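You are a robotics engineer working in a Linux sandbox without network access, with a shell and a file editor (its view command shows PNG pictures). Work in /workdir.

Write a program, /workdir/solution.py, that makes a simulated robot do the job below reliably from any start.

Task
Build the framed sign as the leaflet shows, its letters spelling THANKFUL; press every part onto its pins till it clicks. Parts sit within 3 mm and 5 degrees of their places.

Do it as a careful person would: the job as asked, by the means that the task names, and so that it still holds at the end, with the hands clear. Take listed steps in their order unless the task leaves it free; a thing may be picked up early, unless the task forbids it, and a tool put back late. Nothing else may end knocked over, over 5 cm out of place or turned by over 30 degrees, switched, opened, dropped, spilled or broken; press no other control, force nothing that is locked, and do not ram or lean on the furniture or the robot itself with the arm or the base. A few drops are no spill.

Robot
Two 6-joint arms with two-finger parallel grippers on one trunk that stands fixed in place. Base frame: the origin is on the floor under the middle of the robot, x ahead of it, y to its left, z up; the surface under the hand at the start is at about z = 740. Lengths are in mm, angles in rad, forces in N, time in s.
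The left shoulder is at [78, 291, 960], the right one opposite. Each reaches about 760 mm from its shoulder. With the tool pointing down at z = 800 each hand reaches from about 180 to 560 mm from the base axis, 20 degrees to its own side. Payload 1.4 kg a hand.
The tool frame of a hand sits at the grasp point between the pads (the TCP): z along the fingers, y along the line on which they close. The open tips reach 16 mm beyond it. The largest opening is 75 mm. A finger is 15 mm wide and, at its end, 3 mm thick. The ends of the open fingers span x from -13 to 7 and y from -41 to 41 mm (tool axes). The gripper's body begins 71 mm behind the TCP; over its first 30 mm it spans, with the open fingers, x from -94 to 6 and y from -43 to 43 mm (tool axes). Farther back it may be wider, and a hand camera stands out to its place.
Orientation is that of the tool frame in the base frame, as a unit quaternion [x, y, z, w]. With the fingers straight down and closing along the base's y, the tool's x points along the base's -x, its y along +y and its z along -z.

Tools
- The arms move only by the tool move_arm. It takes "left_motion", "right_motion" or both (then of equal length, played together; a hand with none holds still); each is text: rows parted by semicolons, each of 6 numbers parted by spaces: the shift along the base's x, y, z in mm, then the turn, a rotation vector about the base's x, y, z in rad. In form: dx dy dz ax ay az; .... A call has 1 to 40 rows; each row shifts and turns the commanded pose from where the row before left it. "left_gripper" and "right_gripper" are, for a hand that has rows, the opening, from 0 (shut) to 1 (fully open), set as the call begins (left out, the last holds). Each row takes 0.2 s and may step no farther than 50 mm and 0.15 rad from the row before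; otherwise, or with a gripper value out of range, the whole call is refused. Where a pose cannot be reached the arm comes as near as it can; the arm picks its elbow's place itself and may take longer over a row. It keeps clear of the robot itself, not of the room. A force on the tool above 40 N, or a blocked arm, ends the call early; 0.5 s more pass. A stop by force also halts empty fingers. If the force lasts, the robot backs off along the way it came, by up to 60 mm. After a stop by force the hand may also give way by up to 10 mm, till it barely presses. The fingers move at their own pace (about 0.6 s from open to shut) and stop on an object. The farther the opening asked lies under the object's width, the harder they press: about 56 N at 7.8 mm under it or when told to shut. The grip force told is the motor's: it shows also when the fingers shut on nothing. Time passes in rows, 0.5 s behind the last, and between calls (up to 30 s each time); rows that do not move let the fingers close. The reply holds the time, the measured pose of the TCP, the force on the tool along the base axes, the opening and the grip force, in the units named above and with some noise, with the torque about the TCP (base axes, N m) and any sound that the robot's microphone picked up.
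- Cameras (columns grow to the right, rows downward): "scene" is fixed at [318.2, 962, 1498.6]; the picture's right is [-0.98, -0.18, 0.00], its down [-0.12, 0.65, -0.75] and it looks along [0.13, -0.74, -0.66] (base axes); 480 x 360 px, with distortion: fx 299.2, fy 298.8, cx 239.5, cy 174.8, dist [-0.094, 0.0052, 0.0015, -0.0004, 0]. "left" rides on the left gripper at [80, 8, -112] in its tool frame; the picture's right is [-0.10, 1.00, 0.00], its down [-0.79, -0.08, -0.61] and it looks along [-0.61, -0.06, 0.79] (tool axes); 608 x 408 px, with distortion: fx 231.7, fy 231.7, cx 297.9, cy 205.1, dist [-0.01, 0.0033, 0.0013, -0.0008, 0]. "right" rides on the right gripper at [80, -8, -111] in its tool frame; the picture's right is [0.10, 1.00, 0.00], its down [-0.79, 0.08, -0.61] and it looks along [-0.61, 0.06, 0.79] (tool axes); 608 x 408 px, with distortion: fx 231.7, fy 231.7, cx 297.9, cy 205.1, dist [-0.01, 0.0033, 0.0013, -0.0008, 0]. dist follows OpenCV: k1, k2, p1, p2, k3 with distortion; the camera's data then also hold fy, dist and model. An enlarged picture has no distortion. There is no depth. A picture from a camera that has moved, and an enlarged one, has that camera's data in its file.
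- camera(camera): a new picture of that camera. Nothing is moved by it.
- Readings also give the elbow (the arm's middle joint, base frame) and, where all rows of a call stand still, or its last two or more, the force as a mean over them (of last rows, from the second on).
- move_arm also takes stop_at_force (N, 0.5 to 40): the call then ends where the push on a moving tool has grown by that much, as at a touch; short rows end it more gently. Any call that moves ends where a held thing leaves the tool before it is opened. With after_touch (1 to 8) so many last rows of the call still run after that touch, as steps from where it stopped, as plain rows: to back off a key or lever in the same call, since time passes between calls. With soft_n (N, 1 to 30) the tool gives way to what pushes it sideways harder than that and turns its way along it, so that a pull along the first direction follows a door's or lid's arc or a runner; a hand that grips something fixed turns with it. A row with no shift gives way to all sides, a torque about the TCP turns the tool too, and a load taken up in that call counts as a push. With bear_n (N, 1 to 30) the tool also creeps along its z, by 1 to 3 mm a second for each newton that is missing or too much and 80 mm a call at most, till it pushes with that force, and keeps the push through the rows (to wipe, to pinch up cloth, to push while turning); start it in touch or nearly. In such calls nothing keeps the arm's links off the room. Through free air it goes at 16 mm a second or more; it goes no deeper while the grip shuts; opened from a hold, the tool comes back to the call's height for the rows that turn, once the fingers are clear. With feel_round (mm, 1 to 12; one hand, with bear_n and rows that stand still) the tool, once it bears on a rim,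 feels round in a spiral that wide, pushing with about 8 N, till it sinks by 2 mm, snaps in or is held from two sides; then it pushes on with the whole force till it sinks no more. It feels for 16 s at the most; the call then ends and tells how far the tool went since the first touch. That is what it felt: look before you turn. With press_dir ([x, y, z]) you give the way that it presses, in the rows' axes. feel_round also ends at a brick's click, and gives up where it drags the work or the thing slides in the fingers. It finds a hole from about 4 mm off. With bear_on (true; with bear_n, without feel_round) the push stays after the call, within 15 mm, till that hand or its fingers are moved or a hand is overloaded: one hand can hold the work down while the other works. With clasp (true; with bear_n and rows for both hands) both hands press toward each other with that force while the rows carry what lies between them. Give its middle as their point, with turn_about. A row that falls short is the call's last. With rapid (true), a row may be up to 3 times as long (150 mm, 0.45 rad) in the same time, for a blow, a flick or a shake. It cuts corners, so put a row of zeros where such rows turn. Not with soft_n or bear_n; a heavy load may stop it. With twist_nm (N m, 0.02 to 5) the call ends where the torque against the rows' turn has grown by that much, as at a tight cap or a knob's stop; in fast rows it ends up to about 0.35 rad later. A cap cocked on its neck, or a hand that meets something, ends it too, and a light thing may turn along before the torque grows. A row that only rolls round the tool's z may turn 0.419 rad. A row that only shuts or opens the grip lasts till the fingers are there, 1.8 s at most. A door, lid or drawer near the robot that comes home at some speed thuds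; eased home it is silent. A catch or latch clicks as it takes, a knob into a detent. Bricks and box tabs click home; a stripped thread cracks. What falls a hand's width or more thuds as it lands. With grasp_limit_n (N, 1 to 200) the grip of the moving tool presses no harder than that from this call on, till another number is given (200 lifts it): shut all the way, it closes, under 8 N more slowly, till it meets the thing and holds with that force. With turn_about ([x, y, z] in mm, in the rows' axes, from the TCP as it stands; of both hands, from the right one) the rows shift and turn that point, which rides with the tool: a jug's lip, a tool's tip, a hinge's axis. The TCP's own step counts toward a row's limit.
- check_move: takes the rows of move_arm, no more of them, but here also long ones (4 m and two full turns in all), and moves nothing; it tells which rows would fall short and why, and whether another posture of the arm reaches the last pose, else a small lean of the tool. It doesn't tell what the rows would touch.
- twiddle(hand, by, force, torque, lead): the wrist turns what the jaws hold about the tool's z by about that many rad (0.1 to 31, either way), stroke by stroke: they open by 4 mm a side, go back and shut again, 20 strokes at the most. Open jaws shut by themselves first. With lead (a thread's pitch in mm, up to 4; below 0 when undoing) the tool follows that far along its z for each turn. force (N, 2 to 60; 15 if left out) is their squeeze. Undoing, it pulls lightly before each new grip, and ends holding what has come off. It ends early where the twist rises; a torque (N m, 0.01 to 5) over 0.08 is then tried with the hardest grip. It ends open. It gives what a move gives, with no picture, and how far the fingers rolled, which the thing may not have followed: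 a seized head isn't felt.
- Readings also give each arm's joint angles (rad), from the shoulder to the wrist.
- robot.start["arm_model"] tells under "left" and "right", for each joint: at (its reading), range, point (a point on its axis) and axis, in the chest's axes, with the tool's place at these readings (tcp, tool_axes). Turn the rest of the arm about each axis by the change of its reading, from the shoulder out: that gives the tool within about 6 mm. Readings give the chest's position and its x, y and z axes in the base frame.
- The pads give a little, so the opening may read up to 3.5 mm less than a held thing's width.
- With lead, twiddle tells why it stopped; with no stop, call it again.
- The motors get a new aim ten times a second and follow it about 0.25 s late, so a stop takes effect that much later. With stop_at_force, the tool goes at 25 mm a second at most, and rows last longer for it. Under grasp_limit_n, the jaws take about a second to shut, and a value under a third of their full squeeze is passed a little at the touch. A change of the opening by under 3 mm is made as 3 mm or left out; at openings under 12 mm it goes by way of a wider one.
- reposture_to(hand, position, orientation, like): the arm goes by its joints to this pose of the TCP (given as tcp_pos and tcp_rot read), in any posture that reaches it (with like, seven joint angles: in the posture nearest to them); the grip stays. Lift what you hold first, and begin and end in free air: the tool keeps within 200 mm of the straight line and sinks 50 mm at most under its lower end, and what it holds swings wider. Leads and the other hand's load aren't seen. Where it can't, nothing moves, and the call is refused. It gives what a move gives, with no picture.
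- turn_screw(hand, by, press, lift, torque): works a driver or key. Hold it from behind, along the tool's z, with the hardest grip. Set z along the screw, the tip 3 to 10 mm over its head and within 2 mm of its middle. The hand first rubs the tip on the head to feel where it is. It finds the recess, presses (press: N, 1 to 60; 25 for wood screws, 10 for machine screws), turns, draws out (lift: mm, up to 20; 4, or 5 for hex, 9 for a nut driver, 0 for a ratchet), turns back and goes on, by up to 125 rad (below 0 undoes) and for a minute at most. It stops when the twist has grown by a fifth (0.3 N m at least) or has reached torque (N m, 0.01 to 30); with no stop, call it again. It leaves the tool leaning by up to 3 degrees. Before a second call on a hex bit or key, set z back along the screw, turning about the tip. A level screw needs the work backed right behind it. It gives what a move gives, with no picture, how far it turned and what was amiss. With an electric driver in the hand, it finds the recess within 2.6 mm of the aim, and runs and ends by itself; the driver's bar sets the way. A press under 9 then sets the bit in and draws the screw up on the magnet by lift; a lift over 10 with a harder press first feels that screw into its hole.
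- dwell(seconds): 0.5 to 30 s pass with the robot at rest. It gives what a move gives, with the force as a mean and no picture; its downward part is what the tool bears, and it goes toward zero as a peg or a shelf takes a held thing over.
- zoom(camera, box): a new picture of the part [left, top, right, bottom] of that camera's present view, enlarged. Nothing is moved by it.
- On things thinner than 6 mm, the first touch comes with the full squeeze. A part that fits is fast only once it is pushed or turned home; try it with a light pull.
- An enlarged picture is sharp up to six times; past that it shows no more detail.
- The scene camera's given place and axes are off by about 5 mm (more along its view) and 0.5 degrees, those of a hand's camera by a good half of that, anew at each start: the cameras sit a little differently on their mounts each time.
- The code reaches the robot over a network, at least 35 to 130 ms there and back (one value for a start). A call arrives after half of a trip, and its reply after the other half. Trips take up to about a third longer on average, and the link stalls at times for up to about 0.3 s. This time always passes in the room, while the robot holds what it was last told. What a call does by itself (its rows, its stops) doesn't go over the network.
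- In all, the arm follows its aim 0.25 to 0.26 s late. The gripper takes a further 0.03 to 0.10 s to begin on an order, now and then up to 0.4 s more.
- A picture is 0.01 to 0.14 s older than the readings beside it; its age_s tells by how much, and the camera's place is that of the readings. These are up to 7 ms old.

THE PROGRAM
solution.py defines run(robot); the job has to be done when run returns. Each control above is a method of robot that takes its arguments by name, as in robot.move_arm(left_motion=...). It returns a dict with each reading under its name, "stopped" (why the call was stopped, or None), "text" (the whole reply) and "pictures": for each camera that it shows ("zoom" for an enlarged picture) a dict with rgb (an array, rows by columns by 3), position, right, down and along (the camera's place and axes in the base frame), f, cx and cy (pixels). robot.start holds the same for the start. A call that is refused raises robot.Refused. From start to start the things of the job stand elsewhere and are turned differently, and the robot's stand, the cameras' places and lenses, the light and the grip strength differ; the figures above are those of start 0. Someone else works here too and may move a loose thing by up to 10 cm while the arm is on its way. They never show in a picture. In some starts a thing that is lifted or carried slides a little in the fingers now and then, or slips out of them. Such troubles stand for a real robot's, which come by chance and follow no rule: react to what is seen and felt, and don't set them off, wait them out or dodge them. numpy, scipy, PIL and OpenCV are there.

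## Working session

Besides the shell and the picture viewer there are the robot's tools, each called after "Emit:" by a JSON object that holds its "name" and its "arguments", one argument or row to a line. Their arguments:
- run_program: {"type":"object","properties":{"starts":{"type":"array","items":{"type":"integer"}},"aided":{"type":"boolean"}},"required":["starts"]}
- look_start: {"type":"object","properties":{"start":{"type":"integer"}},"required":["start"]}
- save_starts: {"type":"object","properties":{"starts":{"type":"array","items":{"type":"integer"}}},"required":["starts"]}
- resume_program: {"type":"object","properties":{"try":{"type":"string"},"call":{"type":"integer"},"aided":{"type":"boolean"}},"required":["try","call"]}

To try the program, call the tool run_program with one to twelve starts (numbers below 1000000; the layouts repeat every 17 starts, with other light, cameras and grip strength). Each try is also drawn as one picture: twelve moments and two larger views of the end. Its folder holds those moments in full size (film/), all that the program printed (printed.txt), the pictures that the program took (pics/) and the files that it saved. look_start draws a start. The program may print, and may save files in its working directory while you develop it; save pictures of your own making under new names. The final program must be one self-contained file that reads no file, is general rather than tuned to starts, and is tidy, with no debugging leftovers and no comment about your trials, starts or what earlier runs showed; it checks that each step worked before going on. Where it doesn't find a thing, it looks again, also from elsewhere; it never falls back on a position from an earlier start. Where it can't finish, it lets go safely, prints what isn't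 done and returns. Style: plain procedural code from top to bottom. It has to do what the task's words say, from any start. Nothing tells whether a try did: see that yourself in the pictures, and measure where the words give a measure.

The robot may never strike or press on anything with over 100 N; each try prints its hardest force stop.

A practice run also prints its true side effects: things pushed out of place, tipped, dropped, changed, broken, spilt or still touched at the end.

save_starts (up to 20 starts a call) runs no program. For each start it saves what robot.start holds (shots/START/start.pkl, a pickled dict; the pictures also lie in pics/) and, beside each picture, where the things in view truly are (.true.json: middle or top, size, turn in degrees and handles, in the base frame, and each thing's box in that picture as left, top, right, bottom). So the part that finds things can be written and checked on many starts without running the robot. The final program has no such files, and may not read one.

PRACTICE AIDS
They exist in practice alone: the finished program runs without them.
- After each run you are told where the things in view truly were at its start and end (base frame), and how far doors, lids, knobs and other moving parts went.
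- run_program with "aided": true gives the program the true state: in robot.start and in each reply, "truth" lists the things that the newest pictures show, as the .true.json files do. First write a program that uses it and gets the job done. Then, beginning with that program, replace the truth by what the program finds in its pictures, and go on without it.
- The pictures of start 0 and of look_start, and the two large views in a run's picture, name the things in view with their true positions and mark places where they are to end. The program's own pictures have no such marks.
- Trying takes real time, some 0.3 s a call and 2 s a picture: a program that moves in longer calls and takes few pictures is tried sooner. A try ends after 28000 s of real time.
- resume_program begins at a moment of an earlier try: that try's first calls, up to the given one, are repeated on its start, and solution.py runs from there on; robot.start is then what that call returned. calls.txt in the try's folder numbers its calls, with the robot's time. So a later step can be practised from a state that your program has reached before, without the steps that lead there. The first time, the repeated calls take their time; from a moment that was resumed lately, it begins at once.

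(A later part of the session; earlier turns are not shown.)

```bash
cd /workdir && cat src/g_find.py
```

```text
# ---------------------------------------------------------------- finding the parts

SMALL = [kind for kind, shape in SHAPES.items() if shape['radius'] < 60]
LARGE = [kind for kind in SHAPES if kind not in SMALL]
WORK_LOW, WORK_HIGH = np.array([165, -850]), np.array([880, 730])


def items_of(part):
    """The part as a rigid group; the board with all that sits on it."""
    if part['kind'] != 'board':
        return [(part['kind'], EYE)]
    return [('board', EYE)] + [(other['kind'], other['seat']) for other in parts if other['seat'] is not None]


def loose_parts():
    return [part for part in parts if part['seat'] is None and part['T'] is not None]


def standing(*left_out):
    """Kind and pose of all that is known to stand on the table."""
    return [(kind, part['T'] @ T) for part in loose_parts() if not any(part is other for other in left_out)
            for kind, T in items_of(part)]


def layers(kind, T):
    """The part's outlines at several heights, to draw its silhouette from."""
    shape = SHAPES[kind]
    return [[place(T, np.c_[loop, np.full(len(loop), z)]) for loop in shape['loops']]
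            for z in np.linspace(0, shape['h'], int(shape['h'] / 3) + 2)]


def in_front(picture, loop):
    """The piece of the outline that lies in front of the camera."""
    depth = project(picture, loop)[1] - 25
    following = np.roll(depth, -1)
    crossing = loop + (np.roll(loop, -1, 0) - loop) * (depth / (depth - following + 1e-9))[:, None]
    return np.stack([loop, crossing], 1)[np.c_[depth > 0, (depth > 0) != (following > 0)]]


def silhouette(picture, items):
    mask = np.zeros(np.add(picture['mask'].shape, 8), np.uint8)
    for kind, T in items:
        for layer in layers(kind, T):
            loops = [project(picture, in_front(picture, loop))[0] + 4 for loop in layer]
            if len(loops[0]):
                cv2.fillPoly(mask, [np.round(uv * 8).astype(np.int32) for uv in loops if len(uv)], 1, shift=3)
    return mask[4:-4, 4:-4]


def close_ups(hand, kind, T, border=8):
    """Enlarged pictures of a part: one of a small part, one of each end of a large one."""
    box = SHAPES[kind]['box']
    if kind in SMALL:
        return [shoot(hand, place(T, box), border)]
    return [shoot(hand, place(T, np.c_[np.clip(s * box[:, 0], 45, None) * s, box[:, 1:]]), border) for s in (-1, 1)]


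def outline_matches(picture, evidence, kinds, middle, extent):
    """(quality, kind, pose) of the best fits of the kinds' silhouettes to the evidence: 1 thing, -1 table."""
    radius = max(SHAPES[kind]['radius'] for kind in kinds)
    step = 1.25 if radius < 60 else 3.0
    half = int((max(extent, radius) + radius * .3 + 25) / step)
    grid = np.stack(np.meshgrid(*[np.arange(-half, half + 1) * step] * 2), -1) + middle
    uv, depth = project(picture, np.dstack([grid, np.full(grid.shape[:2], TABLE)]))
    top_view = cv2.remap(evidence, uv.astype(np.float32), None, cv2.INTER_LINEAR) * (depth > 20)
    matches = []
    for kind in kinds:
        turns = np.radians(np.arange(0, 360, 10) if kind in SMALL else np.arange(0, 180, 2.5))
        best = []
        for yaw in turns:
            outlines = [[(on_plane(picture, project(picture, X)[0], flat(*middle))) / step for X in layer]
                        for layer in layers(kind, flat(*middle, yaw))]
            points = np.vstack([layer[0] for layer in outlines])
            corner = np.floor(points.min(0)) - 3
            size = (points.max(0) - corner + 4).astype(int)
            if size.max() > 2 * half:
                continue
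            inside = np.zeros(size[::-1], np.uint8)
            for layer in outlines:
                cv2.fillPoly(inside, [np.round((X - corner) * 8).astype(np.int32) for X in layer], 1, shift=3)
            ring = cv2.dilate(inside, np.ones((5, 5))) - inside
            response = cv2.matchTemplate(top_view, np.float32(inside / inside.sum() - ring / ring.sum()), cv2.TM_CCORR)
            _, quality, _, at = cv2.minMaxLoc(response)
            best.append((quality / 2, kind, flat(*(middle + (at - corner - half) * step), yaw)))
        best.sort(key=lambda match: -match[0])
        distinct = []
        for match in best:
            if len(distinct) < 2 and all(abs(wrap(yaw_of(match[2]) - yaw_of(d[2]))) > .5 for d in distinct):
                distinct.append(match)
        matches += distinct
    return sorted(matches, key=lambda match: -match[0])


def best_fit(guesses, pictures, spread, others):
    """The (kind, pose) guess that fits the pictures best, with its lead over the best different one."""
    fits = []
    for kind, T in guesses:
        items = items_of(parts[0]) if kind == 'board' else [(kind, EYE)]
        found = fit(solid(items, others), T, spread, pictures)
        fits.append(dict(found, kind=kind, merit=found['score'] + (.3 if kind in SMALL else 1) * found['marks']))
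    best = max(fits, key=lambda f: f['merit'])
    rivals = [f['merit'] for f in fits if f['kind'] != best['kind']
              or best['kind'] not in REVERSIBLE and abs(wrap(yaw_of(f['T']) - yaw_of(best['T']))) > .5]
    return dict(best, lead=best['merit'] - max(rivals, default=0))


def evidence_in(picture):
    """1 where the picture shows something unknown, -1 where it shows the table, else 0."""
    known = cv2.dilate(silhouette(picture, standing()), np.ones((3, 3))) > 0
    thing = np.clip((-.19 - blueness(picture)) / .1, -1, 1)
    return np.where(picture['mask'] | known & (thing > 0), 0, thing).astype(np.float32)


def wholly_seen(picture, kind, T):
    return in_view(picture, place(T, SHAPES[kind]['box']), 1).sum() > 5


def large_guesses(picture, middle, extent, area):
    """Which large parts, at which poses, a blob may be; the likeliest first."""
    evidence, light = evidence_in(picture), picture['pixels'][..., 1]
    if parts[0]['T'] is None and area > 25000:
        matches = outline_matches(picture, evidence, ['board'], middle, extent)[:1]
    else:
        dark = np.minimum(evidence, np.where(light < .95 * np.median(light[evidence < 0]), 1, -np.abs(evidence)))
        matches = outline_matches(picture, evidence, ['top plank', 'long rail', 'short rail'], middle, extent)
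        matches += outline_matches(picture, np.float32(dark), ['word plank'], middle, extent)
        matches = [match for match in matches if match[0] > .45 and wholly_seen(picture, *match[1:])]
    if not matches:
        return []
    quality, kind, T = max(matches, key=lambda match: match[0] + .2 * (match[1] == 'word plank'))
    alike = ['top plank', 'bottom plank'] if kind == 'top plank' else [kind]
    return [(k, T @ flat(0, 0, a, 0)) for k in alike for a in ((0,) if k in REVERSIBLE else (0, np.pi))] \
        + [match[1:] for match in matches if match[0] > quality - .15 and match[1] in REVERSIBLE and match[2] is not T]


def identify(picture, blob, area):
    """Which part the blob (its pixels) is, as a fit; None if no part fits it well."""
    hand = picture['hand']
    xy = on_plane(picture, blob, flat(0, 0, 0, TABLE + 5))
    middle, extent = (xy.min(0) + xy.max(0)) / 2, (xy.max(0) - xy.min(0)).max() / 2
    if extent < 72:
        pictures = [shoot(hand, np.c_[xy, np.full(len(xy), TABLE + 5)], 10)]
        matches = outline_matches(pictures[0], evidence_in(pictures[0]), SMALL, middle, extent)
        guesses = [match[1:] for match in matches[:7] if match[0] > max(.4, matches[0][0] - .2)]
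        spread = [2, 2, 1.5, .006, .006, .07]
    else:
        guesses = large_guesses(picture, middle, extent, area)
        pictures = close_ups(hand, *guesses[0]) if guesses else []
        spread = [7, 7, 2, .006, .006, .03] if guesses and guesses[0][0] == 'board' else [4, 4, 2, .006, .006, .025]
    if guesses:
        found = best_fit(guesses, pictures, spread, standing())
        kind = found['kind']
        if found['score'] > .5:
            model = solid(items_of(parts[0]) if kind == 'board' else [(kind, EYE)], standing())
            found.update(fit(model, found['T'], [2, 2, 5, .012, .012, .01], pictures))
        if (kind == 'board' or wholly_seen(picture, kind, found['T'])) and found['score'] > .66 and found['lead'] > .1 \
                and found['marks'] > (.72 if kind == 'short rail' else .35):
            return dict(found, picture=pictures[0])


def record(found):
    """Enter a part that was identified; one that was known elsewhere has been moved."""
    same = [part for part in parts if part['kind'] == found['kind'] and part['seat'] is None]
    if not same:
        return
    part = min(same, key=lambda p: 30 if p['T'] is None else norm(p['T'][:2, 3] - found['T'][:2, 3]))
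    forget(part)
    part['T'] = levelled(found['T'])
    note_sighting(part, found, found['picture'])
    mark_table(place(part['T'], SHAPES[part['kind']]['cloud'])[:, :2])


def forget(part):
    if part['T'] is not None:
        part['last'] = part['T'][:3, 3]
    part['T'] = None
    sightings[:] = [s for s in sightings if s['part'] is not part]


def mark_table(xy):
    cell = np.clip((xy - MAP_LOW) // MAP_STEP, 0, np.array(table_seen.shape[::-1]) - 1).astype(int)
    table_seen[cell[:, 1], cell[:, 0]] = 1


def take_stock(hand):
    """One wide picture: forget parts that have gone, identify new ones, and map where the table lies open.

    Gives the picture and the blobs left unexplained: x, y, area, and whether they join the surroundings."""
    picture = shoot(hand)
    eye, thing = picture['T'][:3, 3], blueness(picture) < -.19
    rows, columns = thing.shape
    uv = np.stack(np.meshgrid(np.arange(columns), np.arange(rows)), -1)
    xy = on_plane(picture, uv.reshape(-1, 2), flat(0, 0)).reshape(uv.shape)
    on_table = (xy > WORK_LOW).all(2) & (xy < WORK_HIGH).all(2)
    near = on_table & (norm(xy - eye[:2]) < 1.9 * (eye[2] - TABLE))
    pixel = np.hypot(norm(xy - eye[:2]), eye[2] - TABLE) / picture['f']
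    empty = (cv2.distanceTransform(np.uint8(~thing), cv2.DIST_L2, 3) - 3) * pixel > 3
    for part in loose_parts():
        core = (silhouette(picture, [(part['kind'], part['T'])]) > 0) & near & ~picture['mask'] & (pixel < 2.2)
        if (pixel[core] ** 2).sum() > 300 and empty[core].mean() > .12 \
                and fit(solid(items_of(part), standing(part)), part['T'], [3, 3, 3, .01, .01, .02], [picture])['score'] < .6:
            forget(part)
    regions = cv2.connectedComponents(np.uint8(thing & ~picture['mask']))[1]
    surroundings = np.isin(regions, regions[thing & ~on_table & ~picture['mask']])
    tried, unknown = np.zeros_like(near), []
    while missing():
        known = cv2.dilate(silhouette(picture, standing()), np.ones((5, 5))) > 0
        fresh = cv2.morphologyEx(np.uint8(thing & near & ~picture['mask'] & ~known), cv2.MORPH_OPEN, np.ones((2, 2)))
        count, labels = cv2.connectedComponents(fresh)
        blobs = [((pixel[blob] ** 2).sum(), blob) for blob in (labels == i for i in range(1, count)) if not tried[blob].all()]
        blobs = [(area, blob) for area, blob in blobs if area > 300]
        if not blobs:
            break
        area, blob = min(blobs, key=lambda b: b[0])
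        cut = (cv2.dilate(np.uint8(blob), np.ones((5, 5))) > 0) & (picture['mask'] | ~near)
        cut_off = cut.any() or blob[[0, 1, -1]].any() or blob[:, [0, 1, -1]].any()
        found = None if cut_off and area < 2500 else identify(picture, uv[blob], area)
        lacking = len(missing())
        if found is not None:
            record(found)
        if len(missing()) == lacking:
            tried |= blob
            unknown.append(np.r_[xy[blob].mean(0), area, surroundings[blob].mean() > .5])
    mark_table(xy[near & ~thing & ~picture['mask']])
    return picture, unknown


def convincing(found):
    return found['score'] > .66 and found['good'] > 30 and (found['marks'] > .35 or found['marked'] < 12)


def measure(hand, part, spread=3.0):
    """Fit the part near where it is thought to lie, in close-ups from where the hand is."""
    pictures = close_ups(hand, part['kind'], part['T'], 5 + 2 * spread)
    for s in (spread, 2.5 * spread):
        found = fit(solid(items_of(part), standing(part)), part['T'],
                    [s, s, s / 2, .002 * s, .002 * s, s / SHAPES[part['kind']]['radius']], pictures)
        if convincing(found):
            return found


def board_outline(picture):
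    """The bare board's pose from its warm-coloured outline, with the camera's pose still rough."""
    blue = blueness(picture)
    warm = cv2.morphologyEx(np.uint8((blue < -.65) & ~picture['mask']), cv2.MORPH_OPEN, np.ones((5, 5)))
    beside_table = cv2.dilate(np.uint8((blue > -.19) & ~picture['mask']), np.ones((7, 7)))
    half, best = SHAPES['board']['high'], None
    for contour in cv2.findContours(warm, cv2.RETR_EXTERNAL, cv2.CHAIN_APPROX_NONE)[0]:
        uv = contour[:, 0]
        rim = uv[beside_table[uv[:, 1], uv[:, 0]] > 0].astype(float)
        middle, size, angle = cv2.minAreaRect(np.float32(on_plane(picture, uv, flat(0, 0, 0, TABLE + 7))))
        if len(rim) < 100 or min(size) < 120 or max(size) > 600 or not (150 < middle[0] < 750 and abs(middle[1]) < 500):
            continue
        guess = flat(*middle, np.radians(angle + 90 * (size[1] > size[0])), TABLE + 7)

        def distances(d):
            outside = (np.abs(on_plane(picture, rim, moved(guess, d, guess[:3, 3]))) - half).max(1)
            return np.r_[outside * np.sqrt(100 / len(rim)), d / (100, 100, 20, .07, .07, 1)]

        result = least_squares(distances, np.zeros(6), loss='soft_l1', x_scale=(1, 1, 1, .005, .005, .005))
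        cover = (np.abs(distances(result.x)[:-6]) < 3 * np.sqrt(100 / len(rim))).mean()
        if cover > .7 and (best is None or cover * len(rim) > best[0]):
            best = cover * len(rim), moved(guess, result.x, guess[:3, 3]) @ flat(0, 0, 0, -7)


def calibrate_on_board(hand):
    """Learn the arm's errors from how its camera sees the board out of several postures."""
    board, used, views = parts[0], [], 0
    target = np.array([450, 0, TABLE]) if board['T'] is None else board['T'][:3, 3]
    for attempt in range(9):
        choices = viewpoints(hand, target, 370 if views < 3 else 260)
        view = another_view(choices, used)
        bring(hand, choices[0] if view is None else view, gap=0)
        picture = shoot(hand)
        rough = board_outline(picture)
        if rough is None:
            continue
        pictures = [picture] + close_ups(hand, 'board', rough)
        found = best_fit([('board', rough), ('board', rough @ flat(0, 0, np.pi, 0))], pictures,
                         [4, 4, 4, .015, .015, .015], ())
        target = np.r_[rough[:2, 3], TABLE]
        askew = views > 2 and found['T'][2, 2] < np.cos(.025)
        if found['score'] > .7 and found['lead'] > .08 and not askew:
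            if board['T'] is not None and views and norm(board['T'][:2, 3] - found['T'][:2, 3]) > 25:
                forget(board)
            if board['T'] is None:
                board['T'] = levelled(found['T'])
            note_sighting(board, found, picture)
            calibrate_arms()
            views += 1
            if views == 4:
                break
    return views > 1


SURVEY = [(260, .55, 985, 0), (450, .5, 940, .2), (450, -.05, 940, .2), (430, -.6, 940, .2), (260, -.5, 985, 0)]
SECOND_SURVEY = [(350, .9, 950, .1), (230, 0, 970, -.2), (370, .2, 960, 0), (370, -.3, 960, 0), (350, -.9, 950, .1)]


def missing():
    return [part for part in parts if part['T'] is None and part['seat'] is None]


def survey(hand, views, calibrating=False):
    unknown = []
    for view in views:
        bring(hand, around_base(hand, *view), gap=0)
        known = loose_parts()
        picture, blobs = take_stock(hand)
        unknown += blobs
        if calibrating:
            for part in known:
                if part['T'] is not None and part['kind'] in LARGE \
                        and in_view(picture, place(part['T'], SHAPES[part['kind']]['box'])).all():
                    found = fit(solid(items_of(part), standing(part)), part['T'], [2, 2, 2, .006, .006, .008], [picture])
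                    if found['score'] > .6:
                        note_sighting(part, found, picture)
            calibrate_arms()
        elif not missing():
            break
    return unknown


def look_at(target, used, distance=260):
    """Take stock round the target from a viewpoint not used yet."""
    hands = sorted(HANDS, key=lambda hand: hand != nearer_hand(target))
    for hand in hands:
        view = another_view(viewpoints(hand, np.r_[target[:2], TABLE], distance), used)
        if view is not None:
            bring(hand, view, gap=0)
            return take_stock(hand)[1]
    return []


def promise(blob, unknown):
    """How likely an unexplained blob is to be one of the missing parts."""
    fitting = any((part['kind'] in SMALL) == (blob[2] < 2500) for part in missing())
    return min(sum(norm(other[:2] - blob[:2]) < 40 for other in unknown), 2) + 2 * fitting - 4 * blob[3]


def find_missing(unknown=()):
    """Look for the parts whose place is unknown: where they last were, at unexplained blobs, then everywhere."""
    unknown = list(unknown)
    for part in missing():
        used = []
        for distance in (280, 330, 230):
            if part['T'] is None and part['last'] is not None:
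                unknown += look_at(part['last'], used, distance + SHAPES[part['kind']]['radius'] / 3)
    used = []
    for views in ((), SECOND_SURVEY, SURVEY):
        for hand in HANDS:
            if missing():
                unknown += survey(hand, views)
        visited = []
        for blob in sorted(unknown, key=lambda blob: -promise(blob, unknown)):
            explained = clash(standing(), np.r_[blob[:2], TABLE][None], 10)
            if missing() and not explained and len(visited) < 6 and all(norm(blob[:2] - xy) > 60 for xy in visited):
                visited.append(blob[:2])
                look_at(blob, used, 240 if blob[2] < 2500 else 330)
        unknown = []
    return not missing()


def get_ready(the_robot):
    """Set up the state, calibrate cameras and arms, and find all parts."""
    global robot
    robot = the_robot
    parts[:] = [dict(kind=kind, T=None, seat=None, last=None, clicked=False, failures=0) for kind in KIT]
    sightings.clear()
    heard.clear()
    table_seen[:] = 0
    arms.update({hand: dict(error=np.zeros(len(ERROR_SPREAD)), stays=False, shots=0) for hand in HANDS})
    take_readings(robot.start)
    for hand, arm in arms.items():
        data = robot.start['pictures'][hand]
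        arm['command'] = arm['read']
        arm['mount'] = arm['told mount'] = inv(arm['read']) @ camera_pose(data)
        arm['lens'] = dict(f=data['f'], c=np.array([data['cx'], data['cy']]))
        arm['size'] = np.array(data['rgb'].shape[1::-1], float)
    unknown = []
    for hand in HANDS:
        for bearing in (.3, -.2, .7, -.6):
            bring(hand, around_base(hand, 260, bearing, 960), gap=FULL_GAP)
            set_gap(hand, FULL_GAP)
            if calibrate_mount(hand):
                break
        if not calibrate_on_board(hand):
            return False
        unknown += survey(hand, SURVEY, True)
    return find_missing(unknown)
```

```bash
cd /workdir && cat src/h_hand.py src/i_plan.py
```

```text
# ---------------------------------------------------------------- grasps and clearance

def finger_cloud():
    points = []
    for z in (16, 13, 10, 7, 3, -2, -7, -12, -20, -30, -40, -50, -62):
        back, outer, rear = (np.interp(-z, (-16, 11.2, 62), values) for values in ((-4.8, -28.5, -72), (3, 7.6, 28), (3, 5, 12)))
        for s in np.linspace(0, 1, 4 if z > -10 else 6):
            points += [(6.5 + s * (back - 6.5), y, z) for y in (0, outer + s * (rear - outer))]
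    return np.array(points)


FINGER_CLOUD = finger_cloud()
BODY_CLOUD = np.array([(x, y, z) for x in np.linspace(-94, 6, 8) for y in np.linspace(-43, 43, 7) for z in (-70, -84)]
                      + [(30 * np.cos(a) - 44, 30 * np.sin(a), z) for a in np.arange(12) * np.pi / 6 for z in (-105, -130, -160)]
                      + [(86 + x, y, z - 120) for x, z in ((18, 0), (0, 18), (-18, 0), (0, -18)) for y in (-22, 0, 22)])
GRIPPER = np.vstack([FINGER_CLOUD, FINGER_CLOUD * (1, -1, 1), BODY_CLOUD])
JAW = np.repeat([(0, .5, 0), (0, -.5, 0), (0, 0, 0)], [len(FINGER_CLOUD), len(FINGER_CLOUD), len(BODY_CLOUD)], 0)


def gripper_points(T, gap):
    """Points on the gripper at the poses T; those of its body are lowered by a safe distance."""
    X = place(T, GRIPPER + np.multiply.outer(gap, JAW))
    X[..., 2] -= np.clip(-GRIPPER[:, 2] / 12, 0, 5)
    return X


def clash(items, X, grow):
    """Which of the point sets X come within grow mm, sideways, of the (kind, pose) items."""
    hit = np.zeros(X.shape[:-1], bool)
    for kind, T in items:
        shape = SHAPES[kind]
        corners = place(T, shape['box'])
        near = (X < corners.max(0) + (grow, grow, 0)).all(-1) & (X[..., :2] > corners.min(0)[:2] - grow).all(-1)
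        P = place(inv(T), X[near])
        inside = (depth_in(shape, P[:, :2]) > -grow) & (P[:, 2] < shape['h'])
        for x, y, radius, height in shape['pins']:
            inside |= (norm(P[:, :2] - (x, y)) < radius + grow + .5) & (P[:, 2] < shape['h'] + height)
        hit[near] |= inside
    return hit.any(-1)


def in_the_way(X, grow, *left_out):
    """For each of the point sets X, which of the parts it meets."""
    return np.stack([clash(standing(*(other for other in parts if other is not part), *left_out), X, grow)
                     for part in parts], -1)


def over_table(X):
    """Which of the points lie over table that was seen, and so not beyond its edge or at the leaflet."""
    closed = cv2.morphologyEx(np.uint8(table_seen), cv2.MORPH_CLOSE, np.ones((7, 7)))
    cell = np.clip((X[..., :2] - MAP_LOW) // MAP_STEP, 0, np.array(closed.shape[::-1]) - 1).astype(int)
    return closed[cell[..., 1], cell[..., 0]] > 0


def room_cost(X):
    """Infinite for gripper points in the table or the robot's stand, high for those that may meet the leaflet."""
    x, y, z = np.moveaxis(X, -1, 0)
    barred = (z < TABLE) | (np.abs(y) < 448) & ((x < 135) | (x < 172) & (z < 865))
    return np.where(barred.any(-1), np.inf, 30.0 * ((x > 620) & ~over_table(X)).any(-1))


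def reach_cost(hand, T):
    """Grows as the poses T, or those a little above them, come near the arm's limits."""
    room = np.minimum(margin(hand, T), margin(hand, raised(T, 45)) + 4)
    return np.where(room > 1.5, 12 / np.maximum(room, 1.5) + 8 * (room < 6), np.inf)


# Where the pads close on the small parts: x, y, the turn from closing along y, and the width there.
QUARTER = np.pi / 2
GRIP_SPOTS = {'T': [(0, 0, 0, 44), (0, 17.5, QUARTER, 33)],
              'H': [(12, 0, 0, 44), (-10, 0, 0, 44), (0, 0, QUARTER, 33)],
              'A': [(6.8, 0, 0, 44), (-6.8, 0, 0, 44)],
              'N': [(12, 0, 0, 44), (-10, 0, 0, 44), (0, 0, QUARTER, 33)],
              'K': [(-10, 0, 0, 44), (11, 0, 0, 44), (.2, -17, QUARTER, 32.4)],
              'F': [(-10, 0, 0, 44), (0, 17.5, QUARTER, 33)],
              'U': [(7, 0, 0, 44), (-7, 0, 0, 44), (0, 3, QUARTER, 33)],
              'L': [(-10, 0, 0, 44), (0, -17.5, QUARTER, 33)],
              'left sprig': [(-21, 1.8, 0, 34.2), (3, -1.8, 0, 37.7)],
              'right sprig': [(21, 1.8, 0, 34.2), (-3, -1.8, 0, 37.7)],
              'heart': [(0, 8, QUARTER, 42.2)]}
TIP_HEIGHTS = {'word plank': [5, 11.6], 'long rail': [13], 'short rail': [13, 19.4], 'board': [12.5]}


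def grip_spots(kind):
    shape = SHAPES[kind]
    if kind == 'board':
        return [(x, y, angle, 2 * radius) for x, y, radius, height in shape['pins'] if height > 10
                for angle in np.arange(6) * np.pi / 6]
    return GRIP_SPOTS.get(kind) or [(x, 0, 0, 2 * shape['high'][1]) for x in (-130, -90, -60, -30, 0, 30, 60, 90, 130)
                                    if abs(x) < shape['high'][0] - 12]


def make_grasps(kind):
    """Ways to hold the part: tool poses in its frame, widths, and costs for carrying it and for seating it."""
    shape, rows = SHAPES[kind], []
    marks = np.array([(x, y, shape['h']) for x, y, *_ in (*shape['holes'], *shape['pins'])])
    for x, y, angle, width in grip_spots(kind):
        for yaw in (angle, angle + np.pi):
            for tilt in (-.2, 0, .2, .4, .6, .8):
                for tip in TIP_HEIGHTS.get(kind, [3]):
                    G = downward(np.zeros(3), yaw, tilt)
                    G[:2, 3], G[2, 3] = (x, y) - place(G, (5 * max(tilt, 0) - 1, 0, 12))[:2], \
                        tip - place(G, FINGER_EDGE)[:, 2].min()
                    ahead = place(inv(G), marks)[:, 0]
                    carry = 3 * (tilt - .1) ** 2 + 4 / (shape['top'] - tip)
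                    carry += 0 if kind == 'board' else (x / 70) ** 2 * (1 + (kind == 'word plank'))
                    seats = abs(x) < 65 and tilt < .5 and ((ahead > -92) & (ahead < 74)).any() and (angle == 0 or kind == 'heart')
                    rows.append((G, width, carry, carry + 3 * (tilt - .15) ** 2 if seats else np.inf))
    return dict(zip(('G', 'width', 'carry', 'seating'), map(np.array, zip(*rows))))


GRASPS = {kind: make_grasps(kind) for kind in SHAPES}
OPEN_BY = 14.0


def grip_costs(hand, part, T, grasps=None):
    """Cost of each grasp of the part as it lies at T, and for each which parts are in its way."""
    grasps = grasps or GRASPS[part['kind']]
    W = T @ grasps['G']
    cost, blocked = reach_cost(hand, W), np.zeros((len(W), len(parts)), bool)
    ok = np.isfinite(cost)
    X = gripper_points(W[ok], grasps['width'][ok] + OPEN_BY)
    cost[ok] += room_cost(X)
    blocked[ok] = in_the_way(X, 3, part)
    return cost, blocked


def seat_costs(hand, kind, seat, board):
    """The seat's variants for a board at the given pose, each with the cost of seating the part by each grasp."""
    grasps, ways = GRASPS[kind], []
    last = next(i for i, step in enumerate(STEPS) if any(T is seat for _, T in step))
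    neighbours = [('board', board)] + [(k, board @ T) for step in STEPS[:last + 1] for k, T in step if T is not seat]
    for variant in (seat, seat @ flat(0, 0, np.pi, 0))[:1 + (kind in REVERSIBLE)]:
        W = board @ variant @ grasps['G']
        cost = grasps['seating'] + 2 * reach_cost(hand, W)
        ok = np.isfinite(cost)
        X = gripper_points(W[ok], grasps['width'][ok] + 3)
        cost[ok] += room_cost(X) + np.where(clash(neighbours, X, .8), np.inf, 0) + clash(neighbours, X, 2.5)
        ways.append((variant, cost))
    return ways


# ---------------------------------------------------------------- planning
# Costs are in rough units of effort and risk; clearing one part out of the way counts about 6.

BOARD_HOME = (333.0, -35.0)
DIRECT_LIMIT = 9.0
chance = np.random.default_rng(1)


def board_home():
    """Where both arms reach all seats: across the front of the robot, turned the nearer way."""
    return flat(*BOARD_HOME, np.copysign(QUARTER, yaw_of(parts[0]['T'])))


def board_at_home():
    d = offset(parts[0]['T'], board_home())
    return norm(d[:2]) < 15 and abs(d[5]) < .08


def open_seats(kind):
    taken = [part['seat'][:3, 3] for part in parts if part['seat'] is not None]
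    return [T for k, T in SEATS if k == kind and not any(np.allclose(T[:3, 3], p) for p in taken)]


def seating_by_hand(kind, seat):
    """For each hand, the cost of seating the part by each grasp once the board is at home."""
    board = parts[0]['T'] if board_at_home() else board_home()
    return {hand: np.min([cost for _, cost in seat_costs(hand, kind, seat, board)], 0) for hand in HANDS}


def whim(part, shape):
    """Random costs that grow with each failure, so that the next try goes another way."""
    return chance.random(shape) * min(part['failures'], 4) * 1.2


def distance_to_shoulder(T):
    return min(norm(T[:2, 3] - base[:2]) for base in BASE.values())


def clearing_costs(fixed):
    """What it takes to get each part out of the way; the board and the fixed ones must stay."""
    return np.array([0 if part['T'] is None else 1e3 if part is parts[0] or any(part is other for other in fixed)
                     else 6 + max(distance_to_shoulder(part['T']) - 500, 0) / 12 for part in parts])


def plan_direct(part, seat):
    """The cheapest way to take the part from where it lies straight to the seat."""
    best = dict(cost=np.inf)
    for hand in HANDS:
        pick, blocked = grip_costs(hand, part, part['T'])
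        for variant, seating in seat_costs(hand, part['kind'], seat, parts[0]['T']):
            cost = np.where(blocked.any(1), np.inf, pick + seating)
            grasp = (cost + whim(part, len(cost))).argmin()
            if cost[grasp] < best['cost']:
                best = dict(cost=cost[grasp], part=part, hand=hand, grasp=grasp, seat=variant)
    return best


def plan_carry(part, keep_free):
    """How to carry the part to a free spot, if possible one from which it can go straight to its seat."""
    kind, options = part['kind'], []
    shape, grasps, seating = SHAPES[kind], GRASPS[kind], seating_by_hand(kind, open_seats(kind)[0])
    spots = flat(*chance.uniform((200, -680, -np.pi), (580, 680, np.pi), (2500 if kind in SMALL else 6000, 3)).T)
    spots = spots[over_table(place(spots, shape['box'][:4] * 1.15)).all(1) & (place(spots, shape['box'])[..., 0].min(1) > 180)]
    spots = spots[~in_the_way(place(spots, shape['cloud']), 11, part).any(1)]
    room = np.stack([place(spots, shape['cloud'][::2] + (x, y, 0)) for x, y in ((18, 0), (-18, 0), (0, 18), (0, -18))], 1)
    spot_cost = in_the_way(room, 11, part).sum((1, 2)) * .7 + norm(spots[:, :2, 3] - part['T'][:2, 3]) / 250 \
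        + np.array([max(distance_to_shoulder(T) - 360, 0) / 50 for T in spots])
    onward = np.full(len(spots), 12.0)
    for hand, cost in seating.items():
        useful = np.argsort(cost)[:16]
        onward = np.minimum(onward, (reach_cost(hand, spots[:, None] @ grasps['G'][useful]) + cost[useful]).min(1))
    for hand in HANDS:
        pick, blocked = grip_costs(hand, part, part['T'])
        pick = np.where(blocked.any(1), np.inf, pick + grasps['carry'] + whim(part, len(pick)))
        useful = np.argsort(pick)[:16]
        cost = reach_cost(hand, spots[:, None] @ grasps['G'][useful]) + pick[useful]
        options += [(c.min() + spot_cost[i] + onward[i], hand, useful[c.argmin()], i) for i, c in enumerate(cost)
                    if np.isfinite(c.min())]
    best = dict(cost=np.inf)
    for cost, hand, grasp, i in sorted(options):
        if cost > best['cost']:
            break
        if clash([(kind, spots[i])], keep_free, 11):
            continue
        X = gripper_points(spots[i] @ grasps['G'][grasp], grasps['width'][grasp] + OPEN_BY)
        cost += room_cost(X) + 1e3 * in_the_way(X, 5, part).any()
        if cost < min(best['cost'], 100):
            cost += min(access_at(part, spots[i], seating, np.full(len(parts), 20))[0], 12) - onward[i]
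        if cost < min(best['cost'], 100):
            best = dict(cost=cost, hand=hand, grasp=grasp, spot=spots[i])
    return best


def access_at(part, T, seating, clearing):
    """Cost of picking the part up if it lay at T, the parts in the way of that, and the room that the gripper needs."""
    grasps, best = GRASPS[part['kind']], (np.inf, np.zeros(len(parts), bool), np.empty((0, 3)))
    for hand in HANDS:
        if norm(T[:2, 3] - BASE[hand][:2]) < 700 + SHAPES[part['kind']]['radius']:
            cost, blocked = grip_costs(hand, part, T)
            cost = cost + blocked @ clearing + np.minimum(seating[hand], grasps['carry'] + 4)
            i = cost.argmin()
            if cost[i] < best[0]:
                best = cost[i], blocked[i], gripper_points(T @ grasps['G'][i], grasps['width'][i] + OPEN_BY)
    return best


def fingertip_at(point, yaw, tilt, roll):
    """Tool poses that bring the lowest edge of the shut fingers' tips to the points."""
    T = downward(np.zeros(3), yaw, tilt, roll)
    corners = place(T, [(.8, y, TIP) for y in (-3, 3)])
    lowest = np.where(corners[..., :1, 2:] < corners[..., 1:, 2:], corners[..., :1, :], corners[..., 1:, :])[..., 0, :]
    return pose(T[..., :3, :3], point - lowest)


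def hooks(part, pull):
    """Tool poses with the shut fingers behind an edge or a pin of the part, to draw it along, and their costs."""
    shape, small = SHAPES[part['kind']], part['kind'] in SMALL
    u = pull[:2] @ part['T'][:2, :2]
    rim = along(shape['loops'][0], 4 if small else 8)
    ahead = np.roll(rim, -1, 0) - np.roll(rim, 1, 0)
    rim = rim[(ahead[:, 0] * u[1] - ahead[:, 1] * u[0]) / norm(ahead) > (.65 if small else .88)]
    holds = [(x, y, 0, shape['h']) for x, y in rim]
    holds += [(x - radius * u[0], y - radius * u[1], shape['h'], shape['h'] + height) for x, y, radius, height in shape['pins']]
    holds = np.array(holds).reshape(-1, 4)
    aside = np.abs((holds[:, :2] - shape['centre']) @ (-u[1], u[0])) / (7 if small else 11)
    i, tilt, roll, shallow = (g.ravel() for g in np.meshgrid(
        np.flatnonzero(aside < 2.5), [.05, .3, .55, .75, .9, 1.0, 1.06], [-QUARTER, QUARTER], [0, 1]))
    slope = np.tan(tilt + .17)
    depth = np.minimum(holds[i, 3] - holds[i, 2] - 2, np.where(shallow, 4, np.maximum(14 / slope, 6.5)))
    beyond = depth * slope + np.where(shallow, 1.5, 4)
    points = place(part['T'], np.c_[holds[i, :2] - np.outer(beyond, u), holds[i, 3] - depth])
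    return fingertip_at(points, np.arctan2(-pull[1], -pull[0]), tilt, roll), 2 * tilt ** 2 + aside[i] ** 2 + 4 * shallow


def plan_access(part, seating, fixed):
    """How to get at the part: a stroke that rakes it into reach, if any, and the parts to clear away for that."""
    shape, clearing = SHAPES[part['kind']], clearing_costs(fixed)
    cost, blocked, room = access_at(part, part['T'], seating, clearing)
    best = dict(cost=cost, blocked=blocked, room=room, way=None)
    lengths = np.arange(1, 20) * 15.0
    for angle in chance.uniform(0, 1) + np.radians(np.arange(0, 360, 12)):
        pull = np.array([np.cos(angle), np.sin(angle), 0])
        poses, base_cost = hooks(part, pull)
        for hand in HANDS:
            cost = 2 + base_cost + reach_cost(hand, poses) + whim(part, len(poses))
            W, cost = poses[cost < best['cost']], cost[cost < best['cost']]
            X = gripper_points(W, np.zeros(len(W)))
            in_landing = in_the_way(X, 3, part)
            cost += room_cost(X + (0, 0, 2)) + 1e3 * clash([(part['kind'], part['T'])], X, .5)
            if not (cost + in_landing @ clearing < best['cost']).any():
                continue
            i = (cost + in_landing @ clearing).argmin()
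            shifts = pose(np.eye(3), np.outer(lengths, pull))
            bodies = place(shifts @ part['T'], shape['cloud'])
            swept = np.concatenate([bodies, place(shifts, X[i])], 1)
            met = np.logical_or.accumulate(in_the_way(swept, 6, part)) | in_landing[i]
            possible = np.logical_and.accumulate((margin(hand, shifts @ W[i]) > 2) & (bodies[..., 0].min(1) > 180)
                                                 & (room_cost(place(shifts, X[i] + (0, 0, 2))) < 40)
                                                 & (over_table(bodies).mean(1) > .9))
            for k in np.flatnonzero(possible)[1:]:
                so_far = cost[i] + lengths[k] / 70 + met[k] @ clearing
                if so_far < best['cost']:
                    rest, blocked, room = access_at(part, shifts[k] @ part['T'], seating, clearing * ~met[k])
                    if so_far + rest < best['cost']:
                        best = dict(cost=so_far + rest, blocked=met[k] | blocked, room=np.vstack([*swept[:k + 1], X[i], room]),
                                    way=(lengths[k] + 8) * pull, hand=hand, hook=inv(part['T']) @ W[i])
    return best


def board_grasps():
    """Grasps to slide the board by: its dowels, and the large parts that are fast on it."""
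    sets = [GRASPS['board']] + [dict(GRASPS[part['kind']], G=part['seat'] @ GRASPS[part['kind']]['G'])
                                for part in parts if part['clicked'] and part['kind'] in LARGE]
    grasps = {key: np.concatenate([one[key] for one in sets]) for key in sets[0]}
    free = ~clash(items_of(parts[0]), gripper_points(grasps['G'], grasps['width'] + OPEN_BY), 1.5)
    return {key: column[free] for key, column in grasps.items()}


def plan_slide():
    """The board's way home, the parts that lie in it, and for each hand the grasp that takes it farthest along it."""
    board, home = parts[0], board_home()
    start, grasps = levelled(board['T']), board_grasps()
    count = int(norm(offset(start, home) * (1, 1, 1, 0, 0, 200)) / 13) + 2
    path = np.array([blend(start, home, s) for s in np.linspace(0, 1, count)])
    swept = place(path[1:], SHAPES['board']['cloud'])
    blocked, holds = in_the_way(swept, 9, board).any(0), {}
    for hand, side in zip(HANDS, (1, -1)):
        W, best = path[:, None] @ grasps['G'], np.inf
        costs = np.where(side * (W[..., 1, 3] - path[:, None, 1, 3]) > 40, reach_cost(hand, W), np.inf)
        for i in np.flatnonzero(costs[:2].max(0) < 8):
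            X = gripper_points(W[:, i], grasps['width'][i] + OPEN_BY)
            crossing = np.maximum(25 - (side * (X[..., 1] - path[:, None, 1, 3])).min(1), 0)
            cost = costs[:, i] + room_cost(X) + crossing / 8 + 10 * (in_the_way(X, 3, board) & ~blocked).any(1)
            steps = np.logical_and.accumulate(cost < 8).sum()
            total = 20 * (count - steps) / count + 2 * (steps < count) + cost[:steps].max(initial=0) + grasps['carry'][i] \
                + whim(board, ())
            if steps > 1 and total < best:
                best, holds[hand] = total, dict(G=grasps['G'][i], width=grasps['width'][i], steps=steps)
    steps = min(hold['steps'] for hold in holds.values()) if len(holds) == 2 else 0
    return dict(blocked=blocked, room=np.vstack(swept), holds=holds, path=path[:steps])
```

```bash
cd /workdir && cat src/j_act.py src/k_run.py
```

```text
# ---------------------------------------------------------------- handling

STIFFNESS = np.array([250, 300, 250, 13, 13, 8])
# How far above its seat a part first meets its pins or its neighbours.
ENTRY = {'top plank': 8.5, 'bottom plank': 8.5, 'word plank': 10.0, 'long rail': 11.5, 'short rail': 11.5}


def nudge(hand, d, step=10.0, **options):
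    """Shift and turn the command by d."""
    command = arms[hand]['command']
    return send(hand, in_rows([command, moved(command, np.r_[d, 0, 0, 0][:6], command[:3, 3])], step), **options)


def approach(hand, T, step=10.0, **options):
    """Move the command by what the tool lacks to the true pose T, which makes up for the arm's lag."""
    return nudge(hand, offset(arms[hand]['read'], read_pose(hand, T)), step, **options)


def line_up(hand, T, tolerance, span=20.0):
    """Come down to T slowly, again and again, each time trimmed by the last miss; span weighs the turn."""
    trim = np.zeros(6)
    for _ in range(5):
        goal = read_pose(hand, moved(T, trim, T[:3, 3]))
        above = raised(goal, 5)
        if send(hand, in_rows([arms[hand]['command'], above], 10) + in_rows([above, goal], 2.6))['stopped']:
            break
        miss = offset(tool_pose(hand), T)
        if norm(miss[:2]) + span * abs(miss[5]) < tolerance and abs(miss[2]) < 1.5:
            break
        trim += .75 * np.clip(miss, -6, 6)


def relax(hand):
    send(hand, in_rows([arms[hand]['command'], arms[hand]['read']], 10))


def push(hand, force):
    """Lead the joints so far beyond where they are that the tool pushes straight down."""
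    read = arms[hand]['read']
    q = joints(hand, read)[0]
    nominal, lever = chain(hand, q)
    goal = chain(hand, q - force * lever * .3 / STIFFNESS)[0] @ inv(nominal) @ read
    return send(hand, in_rows([arms[hand]['command'], goal], 3))


def clicks():
    return sum('snap' in sound for sound in heard)


def let_go(hand, gap):
    set_gap(hand, gap)
    nudge(hand, (0, 0, 38))


def holding(hand, width):
    return max(width - 6, 1.5) < arms[hand]['gap'] < width + 4


def locate(hand, part, spread):
    """Measure the part from where the hand is; if it is not there, forget its place."""
    found = None if part['T'] is None else measure(hand, part, spread)
    if found is None:
        forget(part)
        return False
    part['T'] = found['T']
    return True


def grab(hand, part, G, width):
    """Shut the fingers on the part in the grasp G; false if it was not where it should be or was missed."""
    planned = part['T']
    bring(hand, raised(planned @ G, 45), gap=width + OPEN_BY)
    take_stock(hand)
    if not locate(hand, part, 5):
        return False
    if norm(offset(planned, part['T']) * (1, 1, 0, 0, 0, 60)) > 9:
        cost, blocked = grip_costs(hand, part, part['T'], dict(G=G[None], width=np.array([width])))
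        if cost[0] > DIRECT_LIMIT or blocked.any():
            return False
    approach(hand, raised(part['T'] @ G, 21))
    if not locate(hand, part, 1.5):
        nudge(hand, (0, 0, 25))
        return False
    goal = part['T'] @ G
    approach(hand, raised(goal, 6), 8)
    for _ in range(3):
        approach(hand, goal, 4)
        miss = offset(tool_pose(hand), goal)
        if norm(miss[:2]) < 2 and -1.6 < miss[2] < .8:
            break
    if abs(miss[2]) < 3.5:
        set_gap(hand, 0)
    if holding(hand, width):
        return True
    let_go(hand, width + OPEN_BY)
    forget(part)
    return False


def pick_up(hand, part, grasp):
    """Lift the part. Gives the load: the part, its pose in the tool frame, its width, and where it came from."""
    G, width = (GRASPS[part['kind']][key][grasp] for key in ('G', 'width'))
    if not grab(hand, part, G, width):
        return None
    load = dict(part=part, held=inv(G), width=width, origin=levelled(part['T']))
    forget(part)
    nudge(hand, (0, 0, 28))
    return load if still_held(hand, load) else None


def still_held(hand, load):
    """Whether the fingers still hold the load; if not, it is to be looked for below them."""
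    if holding(hand, load['width']):
        return True
    load['part']['last'] = (tool_pose(hand) @ load['held'])[:3, 3]
    go_straight(hand, raised(tool_pose(hand), 25))
    return False


def carry_to(hand, load, T):
    """Bring the held part to the pose T."""
    bring(hand, T @ inv(load['held']), load=place(load['held'], SHAPES[load['part']['kind']]['cloud']))
    return still_held(hand, load)


def load_pictures(hand, load, target):
    """An enlarged picture of the held part with its target, and a wide one."""
    kind, tool = load['part']['kind'], tool_pose(hand)
    if kind in SMALL:
        points = np.vstack([place(target, SHAPES[kind]['box'] * 1.6), place(tool @ load['held'], SHAPES[kind]['box'])])
    else:
        points = place(tool, [(x, y, 20) for x in (-70, 85) for y in (-55, 55)])
    return [shoot(hand, points), shoot(hand)]


def measure_load(hand, load, pictures):
    """Find how the part sits in the fingers, where it may have slid."""
    tool = tool_pose(hand)
    fits = []
    for shift, spin in ((1.5, .02), (4, .08), (10, .25)):
        fits.append(fit(solid([(load['part']['kind'], EYE)]), tool @ load['held'], [shift] * 3 + [spin] * 3, pictures, tool[:3, 3]))
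        if fits[-1]['score'] > .85 and (fits[-1]['marks'] > .6 or fits[-1]['marked'] < 12):
            break
    found = max(fits, key=lambda f: f['score'] + .3 * f['marks'])
    if convincing(found):
        load['held'] = inv(tool) @ found['T']
    return convincing(found)


def measure_board(hand, load, seat, pictures, spreads):
    """Find the board in the pictures that show the held part over its seat."""
    board = parts[0]
    model = solid(items_of(board), standing(board) + [(load['part']['kind'], tool_pose(hand) @ load['held'])])
    for spread in spreads:
        found = fit(model, board['T'], [spread] * 3 + [.003 * spread] * 3, pictures, (board['T'] @ seat)[:3, 3])
        if convincing(found):
            board['T'] = found['T']
            return True
    return False


def put_down(hand, load, spot):
    part = load['part']
    if not carry_to(hand, load, raised(spot, 35)):
        return False
    measure_load(hand, load, load_pictures(hand, load, spot))
    goal = spot @ inv(load['held'])
    approach(hand, raised(goal, 8))
    approach(hand, raised(goal, -2), 4)
    if not still_held(hand, load):
        return False
    part['T'] = levelled(tool_pose(hand) @ load['held'])
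    relax(hand)
    let_go(hand, load['width'] + OPEN_BY)
    return True


def press_home(hand, height_of):
    """Push down harder and harder till the part clicks; give up early if it stands high on something."""
    before = clicks()
    for force in (4, 9, 13, 17, 21, 25):
        if push(hand, force)['stopped'] or clicks() > before or height_of() > 4.8:
            break
    return clicks() > before


def press_with_fingertips(hand, part):
    """Click a part home that lies on its pins."""
    shape, upright = SHAPES[part['kind']], tool_pose(hand)[:3, :3]
    holes = shape['holes'][:, :2]
    spots = [(38, 0), (-38, 0), (90, 0), (-90, 0)] if part['kind'] in LARGE else [holes.mean(0), *holes, holes.mean(0)]
    for x, y in spots:
        top = place(parts[0]['T'] @ part['seat'], (x, y, shape['h']))
        T = pose(upright, top - upright @ (4, 0, TIP))
        if (part['kind'] in LARGE or depth_in(shape, np.array([x, y])) > 2) and margin(hand, raised(T, 25)) > 2:
            go_straight(hand, raised(T, 25), gap=0)
            set_gap(hand, 0)
            line_up(hand, raised(T, 5), 1.5)
            nudge(hand, (0, 0, -4), 3)
            clicked = press_home(hand, lambda: 0)
            go_straight(hand, raised(T, 30), 8)
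            if clicked:
                return True
    return False


def insert(hand, load, seat):
    """Set the held part on its pins and press it home. False if it had to be put back or was lost."""
    board, part = parts[0], load['part']
    shape, entry = SHAPES[part['kind']], ENTRY.get(part['kind'], 7.5)
    outward = seat[:3, 3] * (1, 1, 0) / max(norm(seat[:2, 3]), 1) * part['kind'].endswith('rail')

    def over_seat(height, aside=np.zeros(3)):
        return board['T'] @ pose(np.eye(3), aside + (0, 0, height)) @ seat

    def height_now():
        T = inv(board['T'] @ seat) @ tool_pose(hand) @ load['held']
        return place(T, shape['box'][:4] * .7)[:, 2].max()

    def look(spreads):
        pictures = load_pictures(hand, load, over_seat(0))
        return measure_load(hand, load, pictures) and measure_board(hand, load, seat, pictures, spreads) \
            and margin(hand, over_seat(entry) @ inv(load['held'])) > 0

    if not carry_to(hand, load, over_seat(50, 4 * outward)):
        return False
    seen = look((4, 9))
    for aside in np.array([(0, 0, 0), (0, 0, 0), (1.2, 0, 0), (-1.2, 0, 0), (0, .8, 0), (0, -.8, 0)]):
        if seen:
            approach(hand, over_seat(entry + 12, 3 * outward) @ inv(load['held']))
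            seen = holding(hand, load['width']) and look((1, 3))
        if not seen:
            break
        line_up(hand, over_seat(entry + 2.5, aside + .3 * outward) @ inv(load['held']), .6, shape['radius'] * .5)
        nudge(hand, (0, 0, -entry - 2.5), 3)
        clicked = holding(hand, load['width']) and press_home(hand, height_now)
        if clicked or holding(hand, load['width']) and height_now() < 3.5:
            go_straight(hand, over_seat(0) @ inv(load['held']))
            before = clicks()
            let_go(hand, load['width'] + 6)
            part['seat'] = seat
            part['clicked'] = clicked or clicks() > before or press_with_fingertips(hand, part)
            return True
        go_straight(hand, over_seat(entry + 6) @ inv(load['held']), 6)
    if still_held(hand, load):
        nudge(hand, (0, 0, 25))
        put_down(hand, load, load['origin'])
        if not seen:
            forget(board)
    return False


def rake(hand, part, hook, way):
    """Draw the part along the table with the shut fingers behind it."""
    planned = part['T']
    bring(hand, raised(planned @ hook, 35), gap=0)
    take_stock(hand)
    if not locate(hand, part, 5) or norm(offset(planned, part['T']) * (1, 1, 0, 0, 0, 60)) > 14:
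        return False
    start = pulled_in(hand, (part['T'] @ hook)[None])[0]
    way = way * min(1, (90 if part['kind'] in SMALL else 150) / norm(way))
    for height in (12, 4, 0):
        approach(hand, raised(start, height), 8)
    approach(hand, pose(np.eye(3), way * (1 + 8 / norm(way)) - (0, 0, 2)) @ start)
    gone = offset(start, tool_pose(hand))[:3] * (1, 1, 0)
    go_straight(hand, pose(np.eye(3), (0, 0, 12) - 5 * way / norm(way)) @ tool_pose(hand))
    nudge(hand, (0, 0, 35))
    before = levelled(part['T'])
    part['T'] = pose(np.eye(3), gone * (1 - 5 / max(norm(gone), 5))) @ before
    return not locate(hand, part, 9) or norm(part['T'][:2, 3] - before[:2, 3]) > 12


def slide_board(holds, path):
    """Take the board in both hands, ease it off the table and lead it along the path."""
    board, gripping = parts[0], []
    for hand, hold in holds.items():
        if board['T'] is not None and grab(hand, board, hold['G'], hold['width']):
            gripping.append(hand)
            arms[hand]['stays'] = True
    if len(gripping) == 2:
        lifts = np.r_[2, 4, np.full(len(path), 4), 2, 0]
        motion = raised(path[[0, 0, *range(len(path)), -1, -1]], lifts) @ inv(path[0])
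        play({hand: read_pose(hand, motion @ true_pose(hand, arms[hand]['command'])) for hand in HANDS})
        middle = np.mean([offset(path[-1] @ hold['G'], tool_pose(hand)) for hand, hold in holds.items()], 0)
        board['T'] = levelled(moved(path[-1], middle, path[-1][:3, 3]))
    for hand in gripping:
        let_go(hand, holds[hand]['width'] + OPEN_BY)
        arms[hand]['stays'] = False
    if len(gripping) == 2:
        locate(gripping[-1], board, 6)
    return len(gripping) == 2


# ---------------------------------------------------------------- the job

def first_in_the_way(plan, fixed):
    return parts[np.where(plan['blocked'], clearing_costs(fixed), np.inf).argmin()]


def make_way(part, keep_free, fixed):
    """One step toward a better place for the part: clear a neighbour away, rake it nearer, or carry it elsewhere."""
    seating = seating_by_hand(part['kind'], open_seats(part['kind'])[0])
    if fixed:
        seating = {hand: np.full(len(cost), np.inf) for hand, cost in seating.items()}
    plan, done = plan_access(part, seating, fixed), False
    if plan['cost'] < 500 and plan['blocked'].any():
        done = len(fixed) < 5 and make_way(first_in_the_way(plan, fixed), np.vstack([keep_free, plan['room']]), fixed + [part])
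    elif plan['cost'] < 500 and plan['way'] is not None:
        done = rake(plan['hand'], part, plan['hook'], plan['way'])
    elif plan['cost'] < 500:
        plan = plan_carry(part, keep_free)
        load = pick_up(plan['hand'], part, plan['grasp']) if plan['cost'] < np.inf else None
        done = load is not None and put_down(plan['hand'], load, plan['spot'])
    part['failures'] += not done
    return done


def board_room():
    """Points over the board's home and a margin round it, where nothing is to be set down."""
    return place(board_home(), SHAPES['board']['cloud'] * (1.1, 1.2, 1))


def move_board():
    """One step toward having the board at home."""
    plan = plan_slide()
    if plan['blocked'].any():
        done = make_way(first_in_the_way(plan, []), np.vstack([board_room(), plan['room']]), [parts[0]])
    else:
        done = len(plan['path']) > 1 and slide_board(plan['holds'], plan['path'])
    parts[0]['failures'] += not done


def work_on(step):
    """Fit the parts of one of the leaflet's steps; false if that did not succeed."""
    for _ in range(25 + 12 * len(step)):
        seats = [(kind, seat) for kind, seat in step if any(seat is T for T in open_seats(kind))]
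        if not seats:
            return True
        for part in loose_parts():
            if abs(part['T'][2, 3] - TABLE) < 6:
                part['T'] = levelled(part['T'])
        find_missing()
        choices = [(part, seat) for kind, seat in seats for part in loose_parts() if part['kind'] == kind]
        if parts[0]['T'] is None or not choices:
            return False
        if not board_at_home() and parts[0]['failures'] < 8:
            move_board()
            continue
        plan = min((plan_direct(*choice) for choice in choices), key=lambda p: p['cost'])
        if plan['cost'] < DIRECT_LIMIT:
            load = pick_up(plan['hand'], plan['part'], plan['grasp'])
            plan['part']['failures'] += load is None or not insert(plan['hand'], load, plan['seat'])
        else:
            part = min(choices, key=lambda c: distance_to_shoulder(c[0]['T']) + 40 * c[0]['failures'])[0]
            make_way(part, board_room(), [])
    return False


def build(the_robot):
    if get_ready(the_robot):
        for step in STEPS:
            if not work_on(step):
                break
    for hand in HANDS:
        park(hand)
    undone = [part['kind'] for part in parts[1:] if not part['clicked']]
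    print('Not done: ' + ', '.join(undone) if undone else 'The sign is built.')
```

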